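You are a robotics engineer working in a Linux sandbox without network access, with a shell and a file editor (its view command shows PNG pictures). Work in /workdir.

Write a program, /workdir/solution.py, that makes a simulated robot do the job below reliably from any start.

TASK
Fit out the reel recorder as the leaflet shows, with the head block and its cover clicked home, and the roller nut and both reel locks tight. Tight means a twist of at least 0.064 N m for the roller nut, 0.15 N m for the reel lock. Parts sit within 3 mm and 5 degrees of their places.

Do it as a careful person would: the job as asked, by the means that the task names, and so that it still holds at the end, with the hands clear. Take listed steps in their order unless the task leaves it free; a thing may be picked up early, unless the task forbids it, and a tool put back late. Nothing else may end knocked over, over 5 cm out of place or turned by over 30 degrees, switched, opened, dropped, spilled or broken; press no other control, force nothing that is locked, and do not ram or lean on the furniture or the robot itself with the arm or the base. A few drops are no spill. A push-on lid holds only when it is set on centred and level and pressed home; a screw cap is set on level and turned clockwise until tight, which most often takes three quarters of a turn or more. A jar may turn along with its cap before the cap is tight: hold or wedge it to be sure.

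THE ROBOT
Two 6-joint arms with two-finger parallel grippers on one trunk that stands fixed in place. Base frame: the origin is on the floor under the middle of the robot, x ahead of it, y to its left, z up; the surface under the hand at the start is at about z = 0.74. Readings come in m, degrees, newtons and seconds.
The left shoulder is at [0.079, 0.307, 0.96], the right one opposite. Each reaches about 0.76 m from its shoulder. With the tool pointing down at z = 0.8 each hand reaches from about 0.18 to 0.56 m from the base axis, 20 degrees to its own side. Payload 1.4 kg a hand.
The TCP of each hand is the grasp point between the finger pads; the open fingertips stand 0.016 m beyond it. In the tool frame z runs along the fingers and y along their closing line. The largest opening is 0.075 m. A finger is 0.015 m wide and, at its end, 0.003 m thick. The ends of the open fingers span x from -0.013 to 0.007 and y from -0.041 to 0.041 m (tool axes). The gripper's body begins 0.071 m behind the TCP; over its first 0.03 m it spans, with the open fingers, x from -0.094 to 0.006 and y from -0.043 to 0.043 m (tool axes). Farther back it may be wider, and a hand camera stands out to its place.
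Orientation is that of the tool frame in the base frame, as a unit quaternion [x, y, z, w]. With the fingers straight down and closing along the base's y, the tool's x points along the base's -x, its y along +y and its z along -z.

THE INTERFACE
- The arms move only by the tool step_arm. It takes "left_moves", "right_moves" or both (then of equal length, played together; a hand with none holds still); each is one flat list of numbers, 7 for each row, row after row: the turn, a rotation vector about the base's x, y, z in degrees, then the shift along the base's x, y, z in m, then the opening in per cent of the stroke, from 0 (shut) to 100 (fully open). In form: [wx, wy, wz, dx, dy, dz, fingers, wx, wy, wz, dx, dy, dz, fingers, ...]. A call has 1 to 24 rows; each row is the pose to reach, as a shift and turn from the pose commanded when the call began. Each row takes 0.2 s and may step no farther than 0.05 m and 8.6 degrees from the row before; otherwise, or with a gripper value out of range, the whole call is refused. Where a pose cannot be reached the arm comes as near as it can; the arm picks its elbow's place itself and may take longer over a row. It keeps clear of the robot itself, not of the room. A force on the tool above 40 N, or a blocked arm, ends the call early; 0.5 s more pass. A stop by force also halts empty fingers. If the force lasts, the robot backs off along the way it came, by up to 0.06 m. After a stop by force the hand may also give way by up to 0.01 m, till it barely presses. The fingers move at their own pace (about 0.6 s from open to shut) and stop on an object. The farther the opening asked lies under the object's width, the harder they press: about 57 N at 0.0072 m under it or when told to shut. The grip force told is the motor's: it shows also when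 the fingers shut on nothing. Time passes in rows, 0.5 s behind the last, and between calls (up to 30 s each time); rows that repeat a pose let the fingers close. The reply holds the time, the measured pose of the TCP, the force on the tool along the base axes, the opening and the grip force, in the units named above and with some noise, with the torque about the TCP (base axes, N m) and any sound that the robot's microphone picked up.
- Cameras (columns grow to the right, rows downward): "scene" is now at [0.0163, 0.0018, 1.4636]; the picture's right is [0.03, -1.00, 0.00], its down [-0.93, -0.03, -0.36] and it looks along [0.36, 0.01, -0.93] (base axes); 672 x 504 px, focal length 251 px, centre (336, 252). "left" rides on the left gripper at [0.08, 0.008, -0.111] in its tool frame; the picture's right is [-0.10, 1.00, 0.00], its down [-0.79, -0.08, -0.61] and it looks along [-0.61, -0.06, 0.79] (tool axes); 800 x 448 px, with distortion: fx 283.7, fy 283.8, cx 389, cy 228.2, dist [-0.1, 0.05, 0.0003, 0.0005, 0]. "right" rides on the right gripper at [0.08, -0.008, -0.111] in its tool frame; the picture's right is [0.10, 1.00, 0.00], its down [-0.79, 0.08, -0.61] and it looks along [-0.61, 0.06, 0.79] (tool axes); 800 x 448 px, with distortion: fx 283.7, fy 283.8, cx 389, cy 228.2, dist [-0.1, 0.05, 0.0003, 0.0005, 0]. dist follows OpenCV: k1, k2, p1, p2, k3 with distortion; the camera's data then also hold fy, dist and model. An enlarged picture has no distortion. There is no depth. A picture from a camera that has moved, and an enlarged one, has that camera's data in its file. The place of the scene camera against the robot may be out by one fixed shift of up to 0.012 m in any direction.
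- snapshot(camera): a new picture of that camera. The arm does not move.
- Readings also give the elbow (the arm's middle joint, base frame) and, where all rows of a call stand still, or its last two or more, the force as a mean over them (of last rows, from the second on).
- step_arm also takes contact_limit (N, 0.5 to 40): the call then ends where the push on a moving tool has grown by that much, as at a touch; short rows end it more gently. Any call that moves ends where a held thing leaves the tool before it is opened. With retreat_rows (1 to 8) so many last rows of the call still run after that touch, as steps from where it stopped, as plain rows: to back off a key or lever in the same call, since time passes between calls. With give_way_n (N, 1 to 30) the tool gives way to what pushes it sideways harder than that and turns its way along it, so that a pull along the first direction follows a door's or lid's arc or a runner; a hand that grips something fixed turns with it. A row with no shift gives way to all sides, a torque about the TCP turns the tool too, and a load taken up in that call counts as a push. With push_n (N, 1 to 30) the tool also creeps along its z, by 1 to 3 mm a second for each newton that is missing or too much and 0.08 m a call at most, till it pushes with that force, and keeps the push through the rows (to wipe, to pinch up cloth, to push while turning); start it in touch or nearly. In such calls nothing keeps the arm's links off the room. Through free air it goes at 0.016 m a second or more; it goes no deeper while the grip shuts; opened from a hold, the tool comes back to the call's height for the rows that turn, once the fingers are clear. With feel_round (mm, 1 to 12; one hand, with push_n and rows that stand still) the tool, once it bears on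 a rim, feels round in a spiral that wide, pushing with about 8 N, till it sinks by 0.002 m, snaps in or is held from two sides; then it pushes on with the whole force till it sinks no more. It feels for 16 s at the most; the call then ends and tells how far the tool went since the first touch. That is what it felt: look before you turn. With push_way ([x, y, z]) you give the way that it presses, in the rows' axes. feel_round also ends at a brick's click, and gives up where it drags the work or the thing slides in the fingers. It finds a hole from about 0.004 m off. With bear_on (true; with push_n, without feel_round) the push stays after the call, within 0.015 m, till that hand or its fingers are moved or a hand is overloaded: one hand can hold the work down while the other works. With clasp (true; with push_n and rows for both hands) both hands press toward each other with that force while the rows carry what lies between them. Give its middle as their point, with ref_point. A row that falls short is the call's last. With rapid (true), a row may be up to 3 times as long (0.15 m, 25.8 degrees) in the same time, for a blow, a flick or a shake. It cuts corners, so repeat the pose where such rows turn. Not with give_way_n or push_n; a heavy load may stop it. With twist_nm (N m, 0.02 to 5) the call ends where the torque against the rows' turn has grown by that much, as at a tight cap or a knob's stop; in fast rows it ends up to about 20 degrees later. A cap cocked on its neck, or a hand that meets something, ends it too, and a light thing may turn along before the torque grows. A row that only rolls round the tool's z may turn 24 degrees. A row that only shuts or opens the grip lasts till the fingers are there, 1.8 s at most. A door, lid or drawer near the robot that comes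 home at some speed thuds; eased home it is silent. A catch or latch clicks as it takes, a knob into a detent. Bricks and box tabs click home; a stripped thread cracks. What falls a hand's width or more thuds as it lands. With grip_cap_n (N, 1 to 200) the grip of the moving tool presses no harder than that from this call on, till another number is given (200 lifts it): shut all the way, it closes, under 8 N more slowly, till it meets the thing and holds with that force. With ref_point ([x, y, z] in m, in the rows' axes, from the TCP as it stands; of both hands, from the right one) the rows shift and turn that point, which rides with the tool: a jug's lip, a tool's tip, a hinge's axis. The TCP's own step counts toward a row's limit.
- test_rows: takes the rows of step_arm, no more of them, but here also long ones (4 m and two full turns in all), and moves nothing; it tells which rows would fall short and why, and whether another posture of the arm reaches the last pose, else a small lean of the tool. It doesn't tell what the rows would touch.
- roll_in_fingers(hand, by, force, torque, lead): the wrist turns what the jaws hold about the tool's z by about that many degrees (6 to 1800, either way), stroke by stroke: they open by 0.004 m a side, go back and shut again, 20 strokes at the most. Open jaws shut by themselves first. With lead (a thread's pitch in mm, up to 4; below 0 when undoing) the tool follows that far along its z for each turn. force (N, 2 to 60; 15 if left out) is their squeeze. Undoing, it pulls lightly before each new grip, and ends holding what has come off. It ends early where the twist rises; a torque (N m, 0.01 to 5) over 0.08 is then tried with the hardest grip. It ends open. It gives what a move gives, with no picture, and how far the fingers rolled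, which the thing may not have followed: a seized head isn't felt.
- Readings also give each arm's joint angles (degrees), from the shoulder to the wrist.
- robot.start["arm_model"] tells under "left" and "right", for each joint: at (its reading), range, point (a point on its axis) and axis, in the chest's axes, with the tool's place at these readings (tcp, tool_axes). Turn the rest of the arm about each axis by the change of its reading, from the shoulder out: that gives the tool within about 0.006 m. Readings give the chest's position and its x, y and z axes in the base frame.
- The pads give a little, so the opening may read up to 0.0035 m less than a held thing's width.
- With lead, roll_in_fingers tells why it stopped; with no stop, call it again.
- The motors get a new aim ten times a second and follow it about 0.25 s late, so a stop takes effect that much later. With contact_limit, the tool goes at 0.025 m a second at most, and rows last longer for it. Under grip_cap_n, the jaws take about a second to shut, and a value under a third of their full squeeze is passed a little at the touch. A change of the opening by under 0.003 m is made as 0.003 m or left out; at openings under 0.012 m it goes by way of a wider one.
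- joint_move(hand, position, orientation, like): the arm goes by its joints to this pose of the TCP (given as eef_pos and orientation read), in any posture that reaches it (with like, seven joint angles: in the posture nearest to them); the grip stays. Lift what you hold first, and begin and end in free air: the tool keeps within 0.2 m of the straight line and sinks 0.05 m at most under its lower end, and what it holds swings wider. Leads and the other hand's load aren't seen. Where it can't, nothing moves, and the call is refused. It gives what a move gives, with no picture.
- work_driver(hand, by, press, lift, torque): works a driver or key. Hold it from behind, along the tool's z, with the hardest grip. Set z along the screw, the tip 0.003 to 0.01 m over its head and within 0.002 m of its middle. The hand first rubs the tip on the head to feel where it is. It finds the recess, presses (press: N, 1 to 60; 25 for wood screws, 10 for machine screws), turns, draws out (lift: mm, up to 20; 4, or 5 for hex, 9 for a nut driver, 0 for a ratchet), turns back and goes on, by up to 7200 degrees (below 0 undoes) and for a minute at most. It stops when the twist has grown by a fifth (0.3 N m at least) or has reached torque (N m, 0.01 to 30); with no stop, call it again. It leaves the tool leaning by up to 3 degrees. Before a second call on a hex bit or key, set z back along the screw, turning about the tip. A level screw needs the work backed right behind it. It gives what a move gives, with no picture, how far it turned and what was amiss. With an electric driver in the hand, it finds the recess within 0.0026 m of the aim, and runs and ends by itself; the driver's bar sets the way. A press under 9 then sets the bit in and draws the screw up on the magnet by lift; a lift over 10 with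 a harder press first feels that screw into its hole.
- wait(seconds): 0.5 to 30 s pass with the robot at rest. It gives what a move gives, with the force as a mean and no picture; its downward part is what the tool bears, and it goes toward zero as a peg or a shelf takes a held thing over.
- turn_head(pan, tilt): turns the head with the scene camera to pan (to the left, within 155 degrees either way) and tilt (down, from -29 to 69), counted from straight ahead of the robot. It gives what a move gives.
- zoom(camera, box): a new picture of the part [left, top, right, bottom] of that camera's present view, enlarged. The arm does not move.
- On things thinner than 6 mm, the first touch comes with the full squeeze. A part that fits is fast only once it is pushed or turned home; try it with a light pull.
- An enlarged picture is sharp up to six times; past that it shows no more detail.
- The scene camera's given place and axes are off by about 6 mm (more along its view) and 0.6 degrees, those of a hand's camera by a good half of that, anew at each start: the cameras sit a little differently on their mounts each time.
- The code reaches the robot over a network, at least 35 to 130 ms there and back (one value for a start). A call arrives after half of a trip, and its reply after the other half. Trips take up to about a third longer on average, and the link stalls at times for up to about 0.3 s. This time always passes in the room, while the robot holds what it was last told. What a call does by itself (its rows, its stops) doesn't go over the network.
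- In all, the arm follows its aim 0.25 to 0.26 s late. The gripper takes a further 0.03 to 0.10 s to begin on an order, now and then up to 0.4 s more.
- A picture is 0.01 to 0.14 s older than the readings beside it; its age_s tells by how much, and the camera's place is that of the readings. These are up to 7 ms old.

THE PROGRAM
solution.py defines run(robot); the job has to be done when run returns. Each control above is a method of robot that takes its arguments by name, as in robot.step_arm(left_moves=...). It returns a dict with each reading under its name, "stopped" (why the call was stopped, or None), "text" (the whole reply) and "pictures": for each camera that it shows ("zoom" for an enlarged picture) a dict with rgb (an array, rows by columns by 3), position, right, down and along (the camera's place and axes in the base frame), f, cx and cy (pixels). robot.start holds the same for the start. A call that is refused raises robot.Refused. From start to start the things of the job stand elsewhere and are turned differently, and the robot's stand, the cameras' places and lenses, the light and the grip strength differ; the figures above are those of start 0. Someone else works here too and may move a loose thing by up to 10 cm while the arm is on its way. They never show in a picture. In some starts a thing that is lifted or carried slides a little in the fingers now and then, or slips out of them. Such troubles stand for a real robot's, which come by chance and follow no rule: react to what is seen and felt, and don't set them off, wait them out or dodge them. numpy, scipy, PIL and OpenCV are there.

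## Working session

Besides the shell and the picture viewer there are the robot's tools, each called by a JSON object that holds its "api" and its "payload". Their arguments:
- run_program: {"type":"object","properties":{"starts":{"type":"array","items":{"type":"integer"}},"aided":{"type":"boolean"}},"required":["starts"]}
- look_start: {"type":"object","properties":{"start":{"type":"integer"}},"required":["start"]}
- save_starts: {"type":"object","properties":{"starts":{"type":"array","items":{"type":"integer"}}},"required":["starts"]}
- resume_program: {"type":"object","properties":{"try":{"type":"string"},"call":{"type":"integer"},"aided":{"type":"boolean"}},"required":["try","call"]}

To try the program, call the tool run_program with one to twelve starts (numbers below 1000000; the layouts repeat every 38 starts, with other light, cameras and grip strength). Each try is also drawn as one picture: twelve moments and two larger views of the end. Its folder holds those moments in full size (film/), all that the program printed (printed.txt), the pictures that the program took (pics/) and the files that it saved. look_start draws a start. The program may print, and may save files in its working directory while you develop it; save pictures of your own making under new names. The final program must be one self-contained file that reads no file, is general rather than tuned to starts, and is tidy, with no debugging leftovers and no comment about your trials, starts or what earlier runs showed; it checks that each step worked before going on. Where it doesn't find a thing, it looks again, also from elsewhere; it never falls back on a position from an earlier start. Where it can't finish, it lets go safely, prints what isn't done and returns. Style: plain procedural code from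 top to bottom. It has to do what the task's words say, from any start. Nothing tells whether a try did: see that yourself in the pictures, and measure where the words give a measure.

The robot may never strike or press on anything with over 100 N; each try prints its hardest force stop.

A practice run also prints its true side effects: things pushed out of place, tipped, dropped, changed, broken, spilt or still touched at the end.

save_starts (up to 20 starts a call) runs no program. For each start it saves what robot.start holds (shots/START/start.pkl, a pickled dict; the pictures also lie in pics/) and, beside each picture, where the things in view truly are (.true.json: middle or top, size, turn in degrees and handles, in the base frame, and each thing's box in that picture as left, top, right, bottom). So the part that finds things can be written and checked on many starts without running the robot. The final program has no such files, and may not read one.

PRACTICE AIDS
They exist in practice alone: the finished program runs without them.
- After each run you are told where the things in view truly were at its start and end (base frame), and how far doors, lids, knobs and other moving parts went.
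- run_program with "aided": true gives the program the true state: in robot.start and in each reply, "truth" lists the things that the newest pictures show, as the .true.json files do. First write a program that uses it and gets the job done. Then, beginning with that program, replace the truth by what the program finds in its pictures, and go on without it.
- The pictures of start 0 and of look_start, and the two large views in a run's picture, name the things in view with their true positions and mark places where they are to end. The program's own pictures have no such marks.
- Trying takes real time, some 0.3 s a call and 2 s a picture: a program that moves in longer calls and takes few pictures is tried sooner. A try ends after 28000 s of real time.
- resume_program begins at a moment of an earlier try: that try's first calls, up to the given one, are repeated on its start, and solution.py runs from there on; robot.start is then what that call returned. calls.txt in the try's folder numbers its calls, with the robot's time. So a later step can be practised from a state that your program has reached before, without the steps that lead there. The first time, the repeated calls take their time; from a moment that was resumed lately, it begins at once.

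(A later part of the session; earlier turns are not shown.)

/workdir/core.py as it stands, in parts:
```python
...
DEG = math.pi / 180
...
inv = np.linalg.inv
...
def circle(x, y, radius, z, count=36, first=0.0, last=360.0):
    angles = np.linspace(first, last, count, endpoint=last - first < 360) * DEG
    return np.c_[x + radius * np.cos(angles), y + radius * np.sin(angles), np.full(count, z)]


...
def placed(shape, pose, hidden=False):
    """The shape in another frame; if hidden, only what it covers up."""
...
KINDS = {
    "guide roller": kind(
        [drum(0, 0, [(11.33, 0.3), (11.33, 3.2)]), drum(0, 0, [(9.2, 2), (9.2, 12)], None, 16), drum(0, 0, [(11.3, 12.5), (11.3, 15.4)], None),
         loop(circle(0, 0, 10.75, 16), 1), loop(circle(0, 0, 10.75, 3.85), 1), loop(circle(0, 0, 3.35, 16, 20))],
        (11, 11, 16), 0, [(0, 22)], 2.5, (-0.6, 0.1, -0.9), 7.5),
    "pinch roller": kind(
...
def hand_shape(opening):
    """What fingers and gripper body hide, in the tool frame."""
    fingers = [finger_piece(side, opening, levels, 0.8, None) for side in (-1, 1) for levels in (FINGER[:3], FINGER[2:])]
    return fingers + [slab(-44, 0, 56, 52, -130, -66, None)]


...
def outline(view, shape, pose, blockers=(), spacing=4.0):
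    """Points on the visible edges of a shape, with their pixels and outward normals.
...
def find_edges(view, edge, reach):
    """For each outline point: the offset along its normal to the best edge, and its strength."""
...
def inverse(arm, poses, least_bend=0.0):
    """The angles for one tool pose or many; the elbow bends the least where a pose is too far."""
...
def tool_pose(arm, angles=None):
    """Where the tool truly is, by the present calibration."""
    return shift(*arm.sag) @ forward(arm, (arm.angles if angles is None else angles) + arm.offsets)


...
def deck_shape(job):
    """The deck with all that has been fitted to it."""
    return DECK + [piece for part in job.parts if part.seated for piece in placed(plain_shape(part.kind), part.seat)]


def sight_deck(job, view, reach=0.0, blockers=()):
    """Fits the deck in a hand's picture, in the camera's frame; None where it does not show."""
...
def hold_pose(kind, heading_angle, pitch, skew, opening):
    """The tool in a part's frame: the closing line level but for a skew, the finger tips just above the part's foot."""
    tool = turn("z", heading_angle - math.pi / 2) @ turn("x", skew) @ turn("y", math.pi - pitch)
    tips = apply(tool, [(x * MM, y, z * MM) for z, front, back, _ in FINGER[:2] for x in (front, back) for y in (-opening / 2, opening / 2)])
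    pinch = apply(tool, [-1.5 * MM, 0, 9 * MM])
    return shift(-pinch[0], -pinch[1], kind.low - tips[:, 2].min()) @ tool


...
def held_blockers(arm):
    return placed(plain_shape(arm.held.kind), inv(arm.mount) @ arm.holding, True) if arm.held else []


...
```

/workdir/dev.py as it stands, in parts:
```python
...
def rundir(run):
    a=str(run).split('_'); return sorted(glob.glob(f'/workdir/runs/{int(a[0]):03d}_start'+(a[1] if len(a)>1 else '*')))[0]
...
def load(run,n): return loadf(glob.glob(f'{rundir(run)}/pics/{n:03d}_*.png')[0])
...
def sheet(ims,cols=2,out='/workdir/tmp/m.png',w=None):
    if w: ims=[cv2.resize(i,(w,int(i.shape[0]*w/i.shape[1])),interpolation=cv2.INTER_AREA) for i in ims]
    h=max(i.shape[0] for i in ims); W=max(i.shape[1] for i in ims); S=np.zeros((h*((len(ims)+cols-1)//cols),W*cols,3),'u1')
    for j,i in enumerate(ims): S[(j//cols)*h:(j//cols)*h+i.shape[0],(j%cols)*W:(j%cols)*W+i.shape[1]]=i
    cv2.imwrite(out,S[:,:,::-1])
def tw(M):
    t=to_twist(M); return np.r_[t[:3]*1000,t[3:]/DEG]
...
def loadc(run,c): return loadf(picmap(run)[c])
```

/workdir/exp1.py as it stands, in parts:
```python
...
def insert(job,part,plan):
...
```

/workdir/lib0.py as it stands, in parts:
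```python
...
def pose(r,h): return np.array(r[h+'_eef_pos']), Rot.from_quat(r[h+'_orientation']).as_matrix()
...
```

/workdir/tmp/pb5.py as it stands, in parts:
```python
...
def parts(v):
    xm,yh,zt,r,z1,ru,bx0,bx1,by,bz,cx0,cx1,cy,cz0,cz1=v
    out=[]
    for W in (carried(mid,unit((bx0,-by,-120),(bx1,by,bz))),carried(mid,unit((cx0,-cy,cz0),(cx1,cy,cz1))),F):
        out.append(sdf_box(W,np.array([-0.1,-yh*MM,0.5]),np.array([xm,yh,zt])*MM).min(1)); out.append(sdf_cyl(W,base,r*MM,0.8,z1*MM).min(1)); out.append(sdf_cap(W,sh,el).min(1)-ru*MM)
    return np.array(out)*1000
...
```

```bash
cd /workdir && cat build.py ed.py devlib.txt dev.py; cat st.py ct.sh seg.sh lg.sh mp.py; ls; nproc
```

```text
import glob,sys,re
src=''.join(open(f).read() for f in sorted(glob.glob('/workdir/src/*.py')))
dev=src+open('/workdir/devlib.txt').read()
open('/workdir/core.py','w').write(dev)
mode=sys.argv[1] if len(sys.argv)>1 else ''
if mode=='dev': open('/workdir/solution.py','w').write(dev)
if mode=='final': open('/workdir/solution.py','w').write(''.join(l for l in src.splitlines(True) if not l.rstrip().endswith('# DEV')))
def sub(path, old, new):
    path='/workdir/src/'+path if not path.startswith('/') else path
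    s=open(path).read()
    assert s.count(old)==1,(path,old[:70],s.count(old))
    open(path,'w').write(s.replace(old,new))
def between(path, a, b, new):
    path='/workdir/src/'+path if not path.startswith('/') else path
    s=open(path).read(); i=s.index(a); j=s.index(b,i) if b else len(s)
    open(path,'w').write(s[:i]+new+s[j:])
A,B,C,D,E,F,G,H,I,J='a_geometry.py b_shapes.py c_vision.py d_arm.py e_motion.py f_looking.py g_planning.py h_survey.py i_handling.py j_job.py'.split()

import time, pickle, os
np.set_printoptions(precision=2,suppress=True,linewidth=200)
_LOG=[None]
def tw(M):
    t=to_twist(M); return np.r_[t[:3]*1000,t[3:]/DEG]
def note(*a):
    if os.environ.get('NOTE_STDOUT'): print(*a); return
    if _LOG[0] is None: _LOG[0]=open('log.txt','w',buffering=1)
    print(*a,file=_LOG[0])
def trace(job,arm,tag,n=0,options=None):
    r=job.reply; h=arm.hand; p=tool_pose(arm)
    extra=''
    extra=' '.join(l for l in r['text'].split('\n') if not l.startswith(('left_','right_','chest','head pan','clock','left joints','right joints','stops so')))[:420]
    note(f"[{getattr(job.robot,'n',0)} t{r['clock']:.0f} {h[0]} {tag}{n}] p {p[:3,3]*1000} lag {(arm.aim-arm.angles)/DEG} F {r[h+'_ft_force']} op {arm.opening*1000:.1f}",options or '',extra)
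class Counter:
    def __init__(s,robot): s.r=robot; s.n=0; s.pics=0; s.start=robot.start; s.Refused=robot.Refused; s.truth=robot.start.get('truth')
    def __getattr__(s,name):
        f=getattr(s.r,name)
        def g(**k):
            s.n+=1; r=f(**k)
            if r.get('pictures'): s.pics+=1; note(f'  pic {s.pics} (call {s.n})',name,k)
            if r.get('truth'): s.truth=r['truth']
            return r
        return g
NAMES={'rubber pinch roller':'pinch roller','red tape reel':'red reel','empty blue reel':'blue reel'}
def true_things(truth):
    out=[]
    for t in truth:
        n=NAMES.get(t['name'],t['name'])
        if n in KINDS:
            P=upright(*t['centre'][:2],t['foot_top_z'][0],t['yaw']*DEG)
            if n=='head block': P=P@shift(0,0.001,0)
            out.append((n,P))
    return out
def aided_job(robot,start,truth):
    job=SimpleNamespace(robot=robot,reply=start,arms=[make_arm(start,h) for h in HANDS],table=0.74,sightings=[],calibration=np.zeros(21),parts=[],clicked=False,poor_views=[],scene_fix=np.eye(4))
    rec=[t for t in truth if t['name']=='reel recorder'][0]
    job.surveyed=np.array([*rec['centre'][:2],rec['yaw']*DEG]); job.recorder=upright(*rec['centre'][:2],0.81,rec['yaw']*DEG)
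    job.leaflet=upright(rec['centre'][0]+0.215,rec['centre'][1],0.74,-math.pi/2)
    T=true_things(truth)
    for name,seat,pin,lead,torque in STEPS:
        S=shift(*np.array(seat)*MM); c=[i for i,t in enumerate(T) if t[0]==name]
        P=T.pop(min(c,key=lambda i:norm((T[i][1]-job.recorder@S)[:2,3])))[1] if c else None
        job.parts.append(SimpleNamespace(name=name,kind=KINDS[name],seat=S,pin=pin*MM,lead=lead*MM,torque=torque,pose=P,seated=False,clicks=name.startswith('head'),home=False,turned=0.0,done=False))
    pts=[p.pose[:2,3] for p in job.parts if p.pose is not None]+list(apply(job.recorder,rectangle(0,0,153,112,0)*MM)[:,:2])
    job.ground=ConvexHull(pts).equations
    return job

def report(job,part):
    note('STEP',part.name,part.done,'call',job.robot.n,'t',job.reply['clock'],'cpu',round(time.process_time()))
    try: pickle.dump({k:v for k,v in vars(job).items() if k not in('robot','reply')},open(f'job_{job.robot.n}.pkl','wb'))
    except Exception as e: note('pickle',e)
import sys,glob,json,pickle,time
sys.path.insert(0,'/workdir')
from core import *
np.set_printoptions(precision=2,suppress=True,linewidth=200)
def rundir(run):
    a=str(run).split('_'); return sorted(glob.glob(f'/workdir/runs/{int(a[0]):03d}_start'+(a[1] if len(a)>1 else '*')))[0]
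def loadf(f):
    c=json.load(open(f[:-4]+'.json')); c['rgb']=cv2.imread(f)[:,:,::-1].copy(); v=prepare(c); v.raw=c['rgb']; v.file=f; return v
def load(run,n): return loadf(glob.glob(f'{rundir(run)}/pics/{n:03d}_*.png')[0])
def draw(view,shape,pose,blockers=(),im=None,col=(255,0,0),sp=3):
    im=np.clip(view.rgb,0,255).astype('u1') if im is None else im
    e=outline(view,shape,pose,blockers,sp)
    for u,n in zip(e.spots,e.normals): cv2.circle(im,(int(u[0]*16),int(u[1]*16)),10,col,-1,cv2.LINE_AA,4)
    return im
def sheet(ims,cols=2,out='/workdir/tmp/m.png',w=None):
    if w: ims=[cv2.resize(i,(w,int(i.shape[0]*w/i.shape[1])),interpolation=cv2.INTER_AREA) for i in ims]
    h=max(i.shape[0] for i in ims); W=max(i.shape[1] for i in ims); S=np.zeros((h*((len(ims)+cols-1)//cols),W*cols,3),'u1')
    for j,i in enumerate(ims): S[(j//cols)*h:(j//cols)*h+i.shape[0],(j%cols)*W:(j%cols)*W+i.shape[1]]=i
    cv2.imwrite(out,S[:,:,::-1])
def tw(M):
    t=to_twist(M); return np.r_[t[:3]*1000,t[3:]/DEG]
def readpose(r,h): return frame(Rotation.from_quat(r[h+'_orientation']).as_matrix(),r[h+'_eef_pos'])
def picmap(run):
    d=rundir(run); files=[f for f in sorted(glob.glob(d+'/pics/*.png'),key=lambda f:int(f.split('/')[-1].split('_')[0])) if '/000_' not in f]
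    calls=[int(l.split()[0]) for l in open(d+'/calls.txt') if l.split()[-1] in('snapshot','zoom')]
    return dict(zip(calls[::-1],files[::-1]))
def loadc(run,c): return loadf(picmap(run)[c])
import sys,glob,re
for d in sorted(glob.glob(f'/workdir/runs/{int(sys.argv[1]):03d}_start*'),key=lambda d:int(d.split('start')[-1])):
    out=[]; cur=dict(P=0,C=0,F=0,S=0); last=0
    for l in open(d+'/log.txt'):
        if l.startswith('PLAN'): cur['P']+=1
        elif l.startswith('CONTACT'): cur['C']+=1
        elif l.startswith('FITTED'): cur['F']+=1
        elif l.startswith('  stroke'): cur['S']+=1
        elif l.startswith('STEP'):
            m=re.match(r'STEP (.*) (True|False) call (\d+)',l); n=int(m[3]); nm=m[1].split(); nm=(nm[1] if nm[0] in('head','reel','roller') else nm[0])[:3]
            out.append(f"{nm}{'' if m[2]=='True' else '!!'}:{n-last}" + (f" P{cur['P']}" if cur['P']>1 else '')+f" c{cur['C']}"+(f" F{cur['F']}" if cur['F']>1+(cur['S']>0) else '')+(f" s{cur['S']}" if cur['S']>15 else '')); last=n; cur=dict(P=0,C=0,F=0,S=0)
    t=open(d+'/log.txt').read()
    print(d.split('start')[-1],'|'.join(out),*[f'[{k} x{t.count(k)}]' for k in('left the tool','passed its limit','was blocked','out of reach','thud','crack') if k in t])
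./seg.sh $1 $2 '^[A-Z]|lined|  deck|  held' | awk '/lined/{l="L"$3" r"$5; next} /deck/{d="deck "$2"/"$3; next} /held/{h="held "$2; next} {sub(/CONTACT [a-z]* [a-z]*/,"  "); print $0, l, d, h; l=""}'
#!/bin/bash
# seg.sh RUN_START stepindex(1..10) pattern
d=$(ls -d /workdir/runs/$(printf %03d $((10#${1%_*})))_start${1#*_})
awk -v k=$2 'n==k-1{print} /^STEP/{n++}' $d/log.txt | grep -E "${3:-^[A-Z]|lined|^travel}" | sed 's/np.float64//g' | cut -c1-${W:-110}
#!/bin/bash
# lg.sh RUN_START [pattern]
d=$(ls -d /workdir/runs/$(printf %03d $((10#${1%_*})))_start${1#*_})
grep -E "${2:-^[A-Z]|^found|lying}" $d/log.txt | sed 's/np.float64//g' | cut -c1-${W:-170}
"""mp.py RUN COLS W call...  -> pictures of those calls"""
import sys; from dev import *
d=rundir(sys.argv[1]); m=picmap(sys.argv[1]); cs=[]
for a in sys.argv[4:]:
    if '-' in a: lo,hi=map(int,a.split('-')); cs+=[c for c in sorted(m) if lo<=c<=hi]
    else: cs.append(int(a))
ims=[]
for c in cs:
    im=cv2.imread(m[c])[:,:,::-1].copy(); cv2.putText(im,str(c),(5,25),0,0.9,(255,0,255),2); ims.append(im)
sheet(ims,int(sys.argv[2]),w=int(sys.argv[3])); print(cs)
__pycache__
build.py
core.py
ct.sh
dev.py
devlib.txt
ed.py
exp1.py
exp2.py
exp3.py
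kin0.py
lg.sh
lib0.py
mc.py
mont.py
mp.py
pfit.py
pics
runs
seg.sh
shots
solution.py
solution_020.py
src
src_020
st.py
start0
tmp
vis0.py
2
```

```bash
cd /workdir && python3 st.py 24; W=150 ./seg.sh 24_43 1 '^[A-Z]|lined|  deck|  held|pic' | head -70
```

```text
40 gui:93 c2|gui:49 c2|blo:52 c2|cov:59 c2|pin:52 c2|nut:150 c2|red:55 c2|blu:565 P3 c34|loc:157 c2|loc:161 c2
41 gui:131 P2 c3|gui:52 c2|blo:73 c2|cov:57 c2|pin:59 c2|nut:149 c2|red:59 c2|blu:70 c2|loc:187 P2 c2|loc:156 c2
43 gui:94 c2|gui:339 P3 c18|blo:82 P2 c2|cov:134 P2 c5|pin:111 P3 c3|nut:176 c3|red:117 P3 c2|blu:82 c3|loc:204 c5|loc:176 c2 s19 [left the tool x1]
44 gui:112 c3|gui:50 c2|blo:53 c2|cov:64 c2|pin:52 c2|nut:150 c2|red:83 P2 c2|blu:362 P2 c16|loc:148 c2|loc:148 c2
45 gui:125 c4|gui:72 c4|blo:81 P2 c2|cov:69 c2|pin:54 c2|nut:158 c2 s17|red:190 P2 c4|blu:51 c2|loc:154 c2|loc:149 c2
46 gui:97 c2|gui:87 c1 F2|blo:85 P2 c2|cov:67 c2|pin:62 c2|nut:147 c2|red:98 P2 c2|blu:115 c4|loc:402 P2 c22|loc:149 c2 [passed its limit x1]
47 gui:99 c2|gui:50 c2|blo:79 P2 c2|cov:59 c2|pin:49 c2|nut:144 c2|red:58 c2|blu:78 c2|loc:140 c2|loc:152 c2
48 gui:103 c2|gui:58 c2|blo:186 c13|cov:66 c2|pin:51 c2|nut:149 c2|red:361 P2 c21|blu:102 c4|loc:170 c2|loc:157 c2
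52 gui:100 c2|gui:139 c7|blo:63 c2|cov:97 c3|pin:53 c2|nut:154 c2|red:116 c4|blu:78 c2|loc:153 c2|loc:176 c2
53 gui:101 c2|gui:58 c2|blo:96 P2 c2|cov:91 P2 c2|pin:49 c2|nut:185 c2 F6|red:65 c2|blu:57 c2|loc:142 c2|loc:154 c2 [passed its limit x2]
56 gui:676 P4 c42|gui:53 c2|blo:128 c4|cov:111 P3 c2|pin:129 P3 c2|nut:166 c2 F4|red:98 c3|blu:67 c2|loc:207 c3 s20|loc:199 c2 s16
57 gui:113 c2|gui:50 c2|blo:71 c2|cov!!:164 c6 F3 [was blocked x3]
  pic 1 (call 4) snapshot {'camera': 'scene'}
  pic 2 (call 7) snapshot {'camera': 'left'}
  deck 0.94 380 [ -9.97 -15.88  -3.91  -2.75   0.28   3.15] [0.14 0.07 0.17 0.16 0.13 0.06]
  pic 3 (call 10) snapshot {'camera': 'left'}
  deck 0.97 384 [-2.52  2.78 -0.31  0.08 -0.2   0.29] [0.16 0.12 0.18 0.13 0.12 0.06]
  pic 4 (call 13) snapshot {'camera': 'left'}
  deck 0.91 323 [ 3.07 -0.95 -0.57 -0.21  0.08 -0.33] [0.14 0.09 0.21 0.18 0.11 0.08]
  pic 5 (call 16) snapshot {'camera': 'left'}
  deck 0.94 392 [-1.42  3.15 -0.03  0.47  0.12  0.3 ] [0.11 0.15 0.18 0.12 0.11 0.07]
CALIB left [-0.65 -0.33 -0.28 -1.88 -0.78  2.16] [ 0.02 -0.04  1.09] 0.94 [472.34  97.45 810.    -0.    -0.   -94.02]
  pic 6 (call 21) snapshot {'camera': 'right'}
  deck 0.89 250 [  4.84 -12.01  -5.23  -2.47  -0.3   -0.78] [0.24 0.27 0.57 0.33 0.25 0.09]
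  pic 7 (call 24) snapshot {'camera': 'right'}
  deck 0.89 232 [-0.36 -0.32  0.73 -0.62  0.5   0.27] [0.3  0.3  0.5  0.24 0.12 0.11]
  pic 8 (call 27) snapshot {'camera': 'right'}
  deck 0.9 351 [ 1.39  3.89 -0.8   0.15  0.09 -0.63] [0.14 0.22 0.3  0.16 0.14 0.08]
  pic 9 (call 30) snapshot {'camera': 'right'}
  deck 0.95 300 [-3.07 -1.28  1.   -0.1   0.32  0.07] [0.4  0.41 0.45 0.17 0.14 0.1 ]
CALIB right [ 0.15 -0.44  0.08 -1.36  1.91 -0.98] [ 0.01  0.23 -1.28] 1.0 [471.92  95.88 810.    -0.    -0.   -93.77]
  pic 10 (call 32) snapshot {'camera': 'scene'}
  pic 11 (call 33) zoom {'camera': 'scene', 'box': [449, 292, 639, 435]}
  pic 12 (call 34) zoom {'camera': 'scene', 'box': [305, 280, 475, 408]}
  pic 13 (call 35) zoom {'camera': 'scene', 'box': [163, 261, 336, 391]}
  pic 14 (call 36) zoom {'camera': 'scene', 'box': [31, 239, 215, 378]}
  pic 15 (call 37) zoom {'camera': 'scene', 'box': [444, 219, 604, 339]}
  pic 16 (call 38) zoom {'camera': 'scene', 'box': [320, 210, 466, 319]}
  pic 17 (call 39) zoom {'camera': 'scene', 'box': [198, 196, 346, 307]}
  pic 18 (call 40) zoom {'camera': 'scene', 'box': [82, 180, 239, 297]}
  pic 19 (call 41) zoom {'camera': 'scene', 'box': [441, 164, 579, 268]}
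  pic 20 (call 42) zoom {'camera': 'scene', 'box': [328, 155, 462, 255]}
  pic 21 (call 43) zoom {'camera': 'scene', 'box': [221, 144, 355, 245]}
  pic 22 (call 44) zoom {'camera': 'scene', 'box': [121, 133, 257, 235]}
PLAN guide roller left 18 3.7 False call 44
  pic 23 (call 47) snapshot {'camera': 'left'}
  pic 24 (call 48) zoom {'camera': 'left', 'box': [221, 55, 549, 239]}
  pic 25 (call 51) snapshot {'camera': 'left'}
  pic 26 (call 52) zoom {'camera': 'left', 'box': [298, 139, 472, 236]}
  pic 27 (call 59) snapshot {'camera': 'left'}
  pic 28 (call 60) zoom {'camera': 'left', 'box': [300, 160, 474, 258]}
  held 0.96 289 [-0.15 -0.54  0.05 -0.77 -0.37  0.  ]
  pic 29 (call 63) snapshot {'camera': 'left'}
  pic 30 (call 64) zoom {'camera': 'left', 'box': [300, 161, 473, 258]}
  held 0.94 296 [ 0.11 -0.07 -0.14  0.22 -0.54 -0.  ]
  deck 0.98 259 [-0.44 -0.33  0.3   0.38 -0.16 -0.41] [0.16 0.17 0.37 0.12 0.17 0.09]
  pic 31 (call 66) snapshot {'camera': 'left'}
  deck 0.98 274 [-0.55 -0.34 -0.57  0.06  0.04 -0.32] [0.16 0.16 0.26 0.09 0.13 0.08]
  pic 32 (call 69) snapshot {'camera': 'left'}
  deck 0.95 279 [-1.36  0.28 -0.17  0.08 -0.05 -0.12] [0.16 0.16 0.25 0.09 0.13 0.08]
  lined up 1 roll -71
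  pic 33 (call 72) snapshot {'camera': 'left'}
  deck 0.92 281 [-0.64 -0.92 -0.53 -0.12 -0.07 -0.2 ] [0.16 0.16 0.23 0.09 0.12 0.08]
  pic 34 (call 73) zoom {'camera': 'left', 'box': [300, 161, 472, 258]}
  held 0.94 294 [-0.03 -0.15 -0.15  0.15  0.06 -0.  ]
CONTACT guide roller [ 3.71 -0.18  1.67 -0.13 -0.93 -0.04]
  pic 35 (call 77) snapshot {'camera': 'left'}
  deck 0.95 279 [ 0.05  0.07  0.28  0.15 -0.08 -0.2 ] [0.16 0.15 0.25 0.09 0.12 0.08]
  pic 36 (call 80) snapshot {'camera': 'left'}
  deck 0.98 280 [-0.04  0.16  0.37  0.15 -0.14 -0.16] [0.16 0.15 0.25 0.09 0.13 0.08]
  lined up 2 roll -73
  pic 37 (call 83) snapshot {'camera': 'left'}
  deck 0.87 290 [-0.56 -0.7  -0.57 -0.18 -0.01 -0.19] [0.17 0.15 0.22 0.09 0.11 0.08]
  pic 38 (call 84) zoom {'camera': 'left', 'box': [301, 162, 471, 257]}
  held 0.95 300 [ 0.09  1.87  1.49  0.47  0.17 -0.  ]
CONTACT guide roller [ 0.02 -0.21 -6.62  0.61  0.05  0.99]
  pic 39 (call 93) snapshot {'camera': 'left'}
  deck 0.96 251 [-0.97  0.17  0.71  0.19 -0.18 -0.21] [0.16 0.16 0.29 0.1  0.15 0.08]
  pic 40 (call 94) zoom {'camera': 'left', 'box': [286, 115, 477, 222]}
FITTED guide roller 0.59 268 [-0.16  0.13 -0.42 -0.01 -0.21 -0.  ] True
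STEP guide roller True call 94 t 144.7 cpu 33
```

```bash
cd /workdir && W=130 ./seg.sh 24_43 2 '^[A-Z]|lined|  deck|  held|pic' | sed 's/{.*//' | head -70
```

```text
PLAN guide roller right 30 7.3 False call 94
  pic 41 (call 98) snapshot 
  pic 42 (call 99) zoom 
  pic 43 (call 103) snapshot 
  pic 44 (call 104) zoom 
  pic 45 (call 110) snapshot 
  pic 46 (call 111) zoom 
  held 0.94 346 [-0.    0.34 -0.54  0.25  0.32 -0.  ]
  pic 47 (call 114) snapshot 
  pic 48 (call 115) zoom 
  held 0.92 338 [ 0.05 -0.6  -0.13 -1.52 -0.23 -0.  ]
  deck 0.66 342 [-0.38  1.8   1.76  0.46  0.31 -0.72] [0.15 0.23 0.19 0.14 0.1  0.09]
  pic 49 (call 120) snapshot 
  deck 0.64 350 [ 0.54  0.98 -0.03  0.68 -0.4  -0.33] [0.13 0.22 0.16 0.14 0.1  0.08]
  pic 50 (call 124) snapshot 
  deck 0.65 358 [-0.65  0.33  1.22  0.61 -0.1  -0.32] [0.13 0.21 0.15 0.13 0.1  0.08]
  pic 51 (call 126) snapshot 
  deck 0.65 359 [-0.69 -0.19  0.8   0.18  0.1   0.  ] [0.12 0.2  0.14 0.12 0.09 0.08]
  lined up 2 roll 62
  pic 52 (call 129) snapshot 
  deck 0.84 358 [-0.49 -0.02 -1.11 -0.24  0.07 -0.04] [0.11 0.18 0.12 0.1  0.07 0.07]
  pic 53 (call 130) zoom 
  held 0.93 336 [-0.04 -0.25 -0.06 -0.06  0.25  0.  ]
CONTACT guide roller [ 4.29  1.97  1.1  -0.41 -0.04  0.3 ]
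  pic 54 (call 135) snapshot 
  deck 0.66 357 [-0.32 -0.01  0.14  0.15  0.05 -0.05] [0.13 0.21 0.14 0.12 0.09 0.08]
  pic 55 (call 139) snapshot 
  deck 0.64 356 [ 0.47  0.9   0.25  0.41 -0.11 -0.34] [0.13 0.21 0.15 0.13 0.1  0.09]
  pic 56 (call 143) snapshot 
  deck 0.64 348 [ 0.19  0.92  0.45  0.69 -0.33 -0.42] [0.14 0.21 0.16 0.13 0.1  0.08]
  lined up 3 roll 64
  pic 57 (call 146) snapshot 
  deck 0.83 350 [ 0.17  0.68 -1.65 -0.23  0.01 -0.11] [0.11 0.19 0.13 0.11 0.08 0.07]
  pic 58 (call 147) zoom 
  held 0.92 339 [-0.25  1.74  1.21 -0.21  0.55 -0.  ]
CONTACT guide roller [-0.46  1.87  0.01  0.11  1.07 -1.25]
  pic 59 (call 152) snapshot 
  deck 0.63 350 [ 0.68  1.2   0.37  0.61 -0.3  -0.33] [0.13 0.21 0.15 0.13 0.1  0.08]
  pic 60 (call 155) snapshot 
  deck 0.64 352 [-0.04  0.3   0.09  0.45 -0.22 -0.12] [0.13 0.22 0.15 0.13 0.1  0.09]
  lined up 2 roll 67
  pic 61 (call 158) snapshot 
  deck 0.83 348 [-0.46  0.15 -1.46 -0.21  0.09  0.03] [0.1  0.17 0.12 0.1  0.08 0.06]
  pic 62 (call 159) zoom 
  held 0.91 336 [-0.28  1.79  1.26 -0.29  0.61 -0.  ]
CONTACT guide roller [-0.28  1.42  0.1  -0.03  0.75 -3.93]
  pic 63 (call 164) snapshot 
  deck 0.63 340 [-0.46  0.26  0.44  0.73 -0.33 -0.24] [0.13 0.2  0.15 0.12 0.1  0.08]
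  pic 64 (call 168) snapshot 
  deck 0.64 344 [-0.17  0.76  1.06  0.65 -0.21 -0.28] [0.13 0.2  0.15 0.12 0.1  0.08]
  pic 65 (call 172) snapshot 
  deck 0.63 346 [-0.76  0.01  0.5   0.77 -0.34 -0.2 ] [0.13 0.2  0.15 0.12 0.09 0.07]
  pic 66 (call 176) snapshot 
  deck 0.63 346 [-0.14  0.71  0.5   0.77 -0.34 -0.32] [0.13 0.2  0.15 0.11 0.09 0.07]
  pic 67 (call 180) snapshot 
  deck 0.63 347 [-0.03  0.66  0.39  0.73 -0.38 -0.27] [0.13 0.2  0.15 0.12 0.09 0.08]
  lined up 4 roll 68
  pic 68 (call 183) snapshot 
  deck 0.83 347 [-0.56 -0.14 -1.6  -0.23  0.05  0.04] [0.1  0.17 0.12 0.1  0.08 0.06]
  pic 69 (call 184) zoom 
  held 0.91 337 [-0.27  1.74  1.27 -0.52  0.58 -0.  ]
CONTACT guide roller [ 0.01  1.68  0.07  0.21  1.14 -5.15]
  pic 70 (call 186) snapshot 
  pic 71 (call 187) zoom 
  held 0.91 336 [-0.27  1.74  1.28 -0.55  0.55 -0.  ]
  pic 72 (call 192) snapshot 
  deck 0.66 362 [-0.12  0.39 -0.09  0.14  0.07 -0.11] [0.12 0.2  0.14 0.12 0.08 0.08]
  pic 73 (call 195) snapshot 
  deck 0.65 361 [-0.08  0.36  0.41  0.19  0.08 -0.1 ] [0.12 0.2  0.14 0.12 0.09 0.08]
  lined up 2 roll 61
```

```bash
cd /workdir && ls runs/024_start43/*.pkl; cat > tmp/dk.py <<'EOF'
import sys; sys.path.insert(0,'/workdir')
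from dev import *
def jobat(run,call):
    fs=sorted(glob.glob(rundir(run)+'/job_*.pkl'),key=lambda f:int(f.split('_')[-1][:-4]))
    ns=[int(f.split('_')[-1][:-4]) for f in fs]
    before=[f for f,n in zip(fs,ns) if n<call]
    job=SimpleNamespace(**pickle.load(open(before[-1] if before else fs[0],'rb')))
    k=len(before)
    for i,p in enumerate(job.parts):
        p.kind=KINDS[p.name]
        if i>=k: p.seated=False
    return job,job.parts[k]
def viewat(run,call,job,opening):
    v=loadc(run,call); hand='left' if 'left' in v.file.split('/')[-1] else 'right'
    arm=[a for a in job.arms if a.hand==hand][0]
    arm.angles=inverse(arm,v.pose@inv(arm.given_mount)); arm.opening=opening
    v.pose=tool_pose(arm)@arm.mount; v.hand=placed(hand_shape(opening),inv(arm.mount))
    return v,arm
def show(v,shape,pose,blockers,scale=2):
    im=cv2.resize(v.raw,None,fx=scale,fy=scale,interpolation=cv2.INTER_CUBIC)
    e=outline(v,shape,pose,blockers); off,st=find_edges(v,e,1.5)
    for u,n,o,s in zip(e.spots,e.normals,off,st):
        good=abs(o)<1.04 and s>0.04
        p=(u+0.5)*scale-0.5
        cv2.circle(im,(int(p[0]*16),int(p[1]*16)),20,(0,255,0) if good else (255,0,0),-1,cv2.LINE_AA,4)
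    return im
EOF
cat > tmp/d1.py <<'EOF'
from dk import *
run=sys.argv[1]; pitch=float(sys.argv[2])*DEG; ims=[]
for c in map(int,sys.argv[3:]):
    job,part=jobat(run,c); k=part.kind
    v,arm=viewat(run,c,job,k.grips[0][1]-0.001)
    arm.held=part; arm.holding=inv(hold_pose(k,k.grips[0][0],pitch,0,k.grips[0][1]+0.018))
    bl=held_blockers(arm); fit=sight_deck(job,v,0,bl)
    print(c,fit.share,fit.count,tw(inv(inv(v.pose)@job.recorder)@fit.pose))
    ims.append(show(v,deck_shape(job),fit.pose,v.hand+bl))
sheet(ims,1)
EOF
cd tmp && python3 d1.py 24_43 30 143 146
```

```text
runs/024_start43/job_1053.pkl
runs/024_start43/job_1135.pkl
runs/024_start43/job_1339.pkl
runs/024_start43/job_1515.pkl
runs/024_start43/job_433.pkl
runs/024_start43/job_515.pkl
runs/024_start43/job_649.pkl
runs/024_start43/job_760.pkl
runs/024_start43/job_936.pkl
runs/024_start43/job_94.pkl
143 0.646551724137931 348 [ 0.28  1.63  0.97  0.95 -0.29 -0.54]
146 0.653179190751445 346 [ 0.07  0.52 -0.48  0.67 -0.35 -0.41]
```

View /workdir/tmp/m.png

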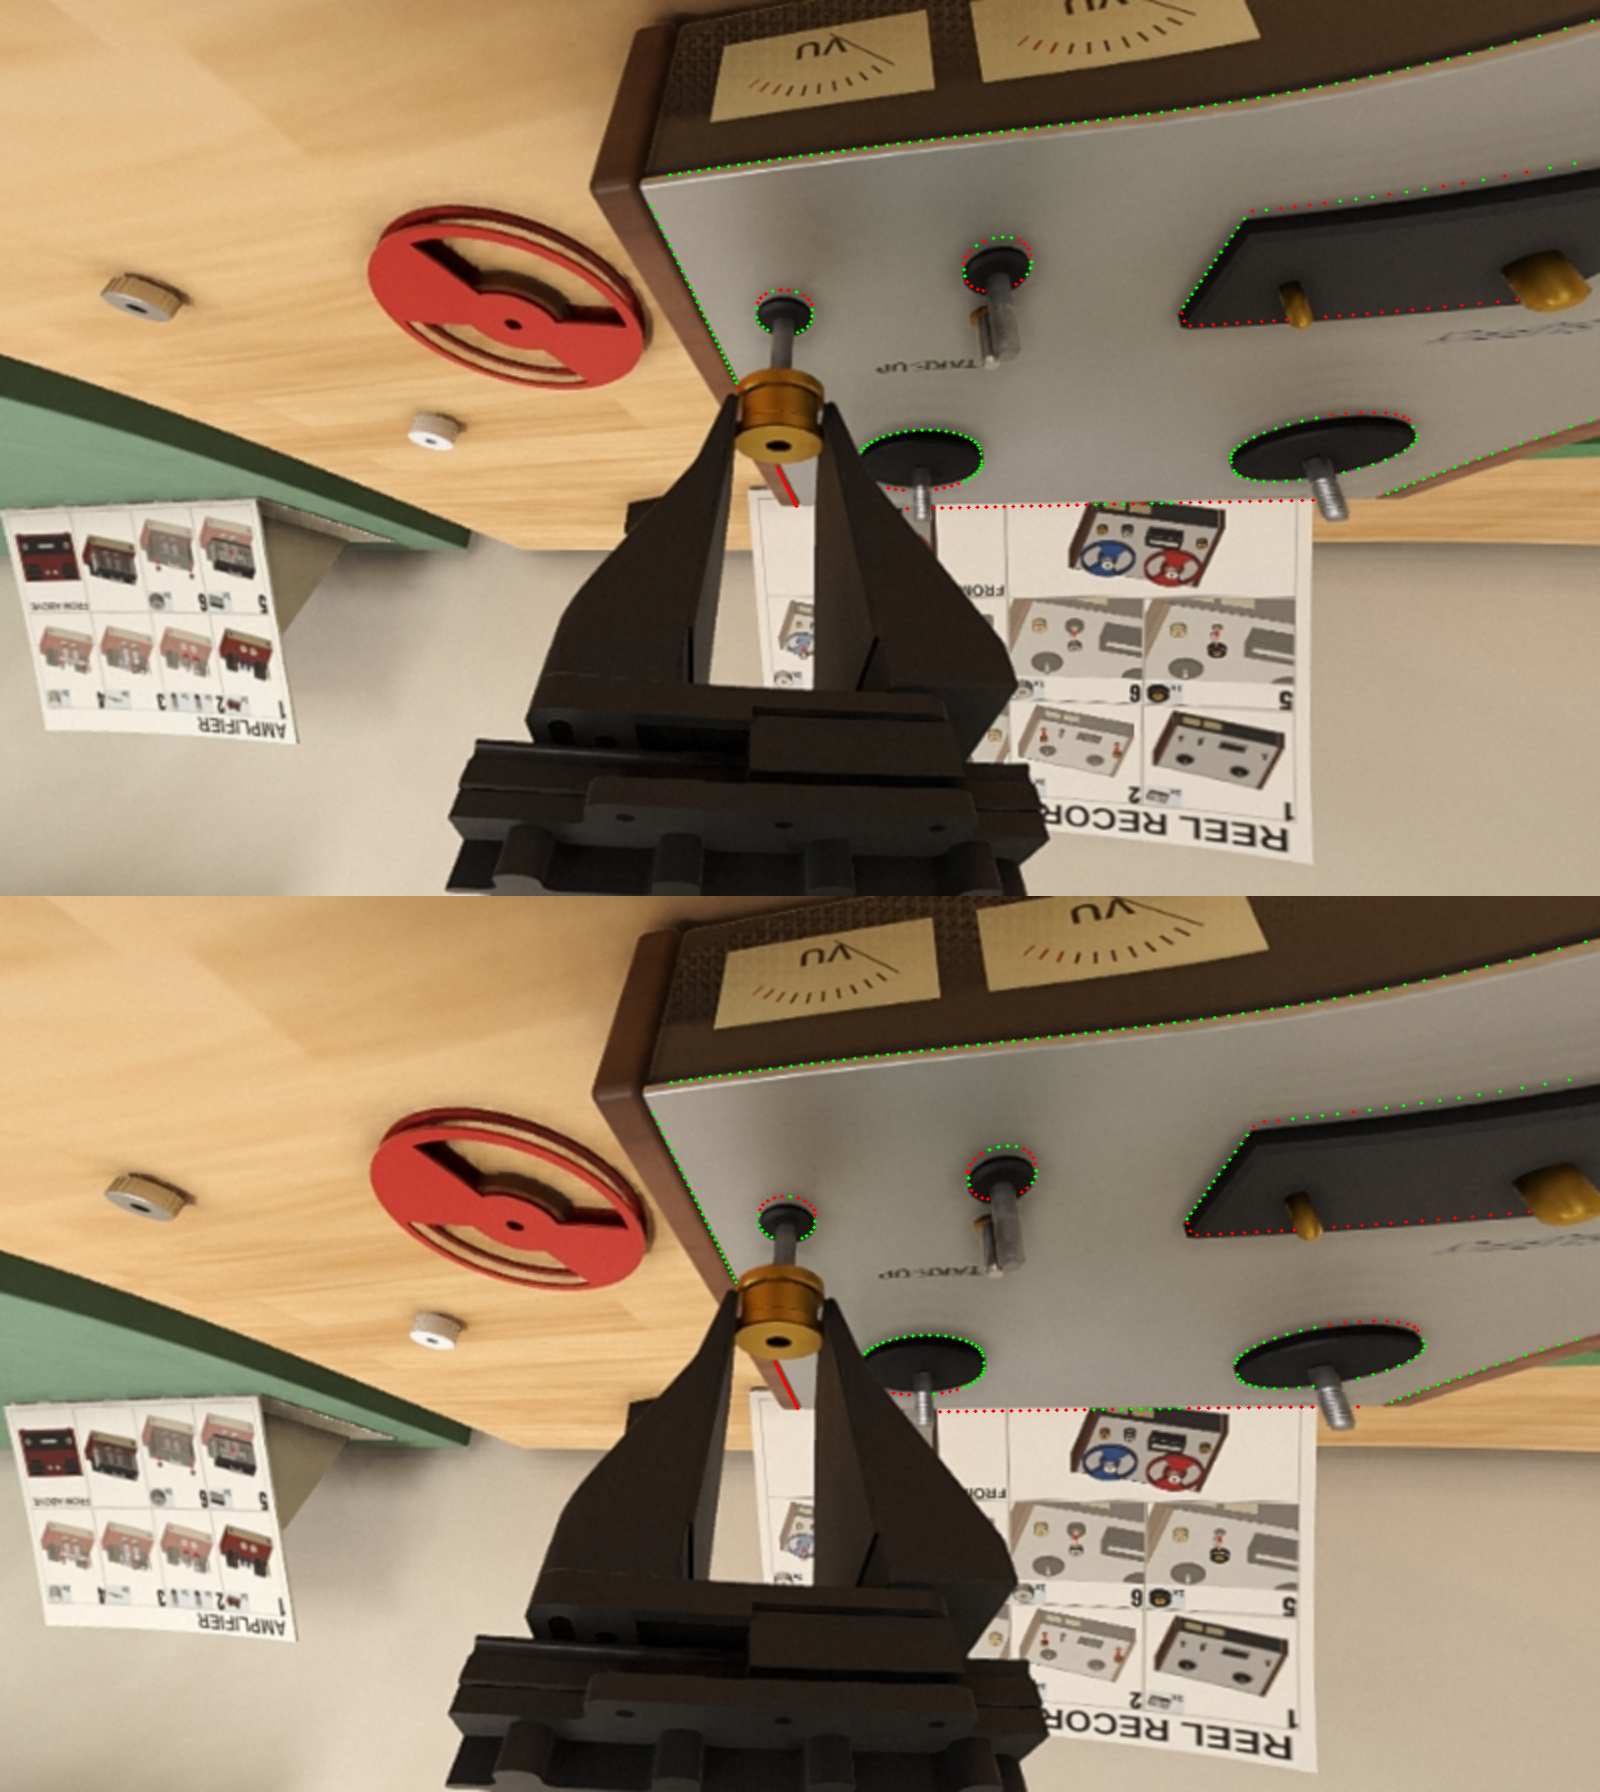

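```bash
cd /workdir/tmp && cat > d2.py <<'EOF'
from dk import *
import re
# gather all deck sightings in run 24 with call number
S=[]
for d in sorted(glob.glob('/workdir/runs/024_start*')):
    run='24_'+d.split('start')[-1]; call=None; pitch=None; op={}; last=None; held=False; fitted=False
    L=open(d+'/log.txt').read().split('\n')
    for i,l in enumerate(L):
        m=re.match(r'  pic \d+ \(call (\d+)\) snapshot',l)
        if m: call=int(m[1]); hand='left' if 'left' in l else 'right'
        m=re.match(r'\[\d+ t\d+ ([lr]) .* op ([\d.]+)',l)
        if m: op[m[1]]=float(m[2])/1000
        m=re.match(r'PLAN (.*) (left|right) (-?\d+) ',l)
        if m: pitch=int(m[3])
        m=re.match(r'  deck ([\d.]+) (\d+)',l)
        if m:
            kind='calib' if pitch is None else 'fitted' if any(x.startswith('FITTED') for x in L[i:i+3]) else 'held'
            S.append(dict(run=run,call=call,pitch=pitch,op=op[hand[0]],share=float(m[1]),count=int(m[2]),kind=kind))
pickle.dump(S,open('sight.pkl','wb'))
print(len(S),np.histogram([s['share'] for s in S],np.arange(.3,1.01,.05)))
EOF
python3 d2.py; cat > d3.py <<'EOF'
from dk import *
ims=[]
for run,c,box in (('24_43',143,(280,0,420,120)),('24_43',143,(620,190,800,290)),('24_43',143,(340,170,480,270))):
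    v=loadc(run,c); ims.append(cv2.resize(v.raw[box[1]:box[3],box[0]:box[2]],None,fx=5,fy=5,interpolation=cv2.INTER_CUBIC))
ims.append(cv2.imread('/workdir/runs/024_start43/pics/'+[f for f in os.listdir('/workdir/runs/024_start43/pics') if f.startswith('016') and f.endswith('png')][0])[:,:,::-1])
sheet(ims,2)
EOF
python3 d3.py
```

```text
1994 (array([  0,   0,   0,   1,   0,  13, 168, 218, 275, 416, 332, 341, 152,  75]), array([0.3 , 0.35, 0.4 , 0.45, 0.5 , 0.55, 0.6 , 0.65, 0.7 , 0.75, 0.8 , 0.85, 0.9 , 0.95, 1.  ]))Traceback (most recent call last):
  File "/workdir/tmp/d3.py", line 5, in <module>
    ims.append(cv2.imread('/workdir/runs/024_start43/pics/'+[f for f in os.listdir('/workdir/runs/024_start43/pics') if f.startswith('016') and f.endswith('png')][0])[:,:,::-1])
                                                            ~~~~~~~~~~~~~~~~~~~~~~~~~~~~~~~~~~~~~~~~~~~~~~~~~~~~~~~~~~~~~~~~~~~~~~~~~~~~~~~~~~~~~~~~~~~~~~~~~~~~~~^^^
IndexError: list index out of range
```

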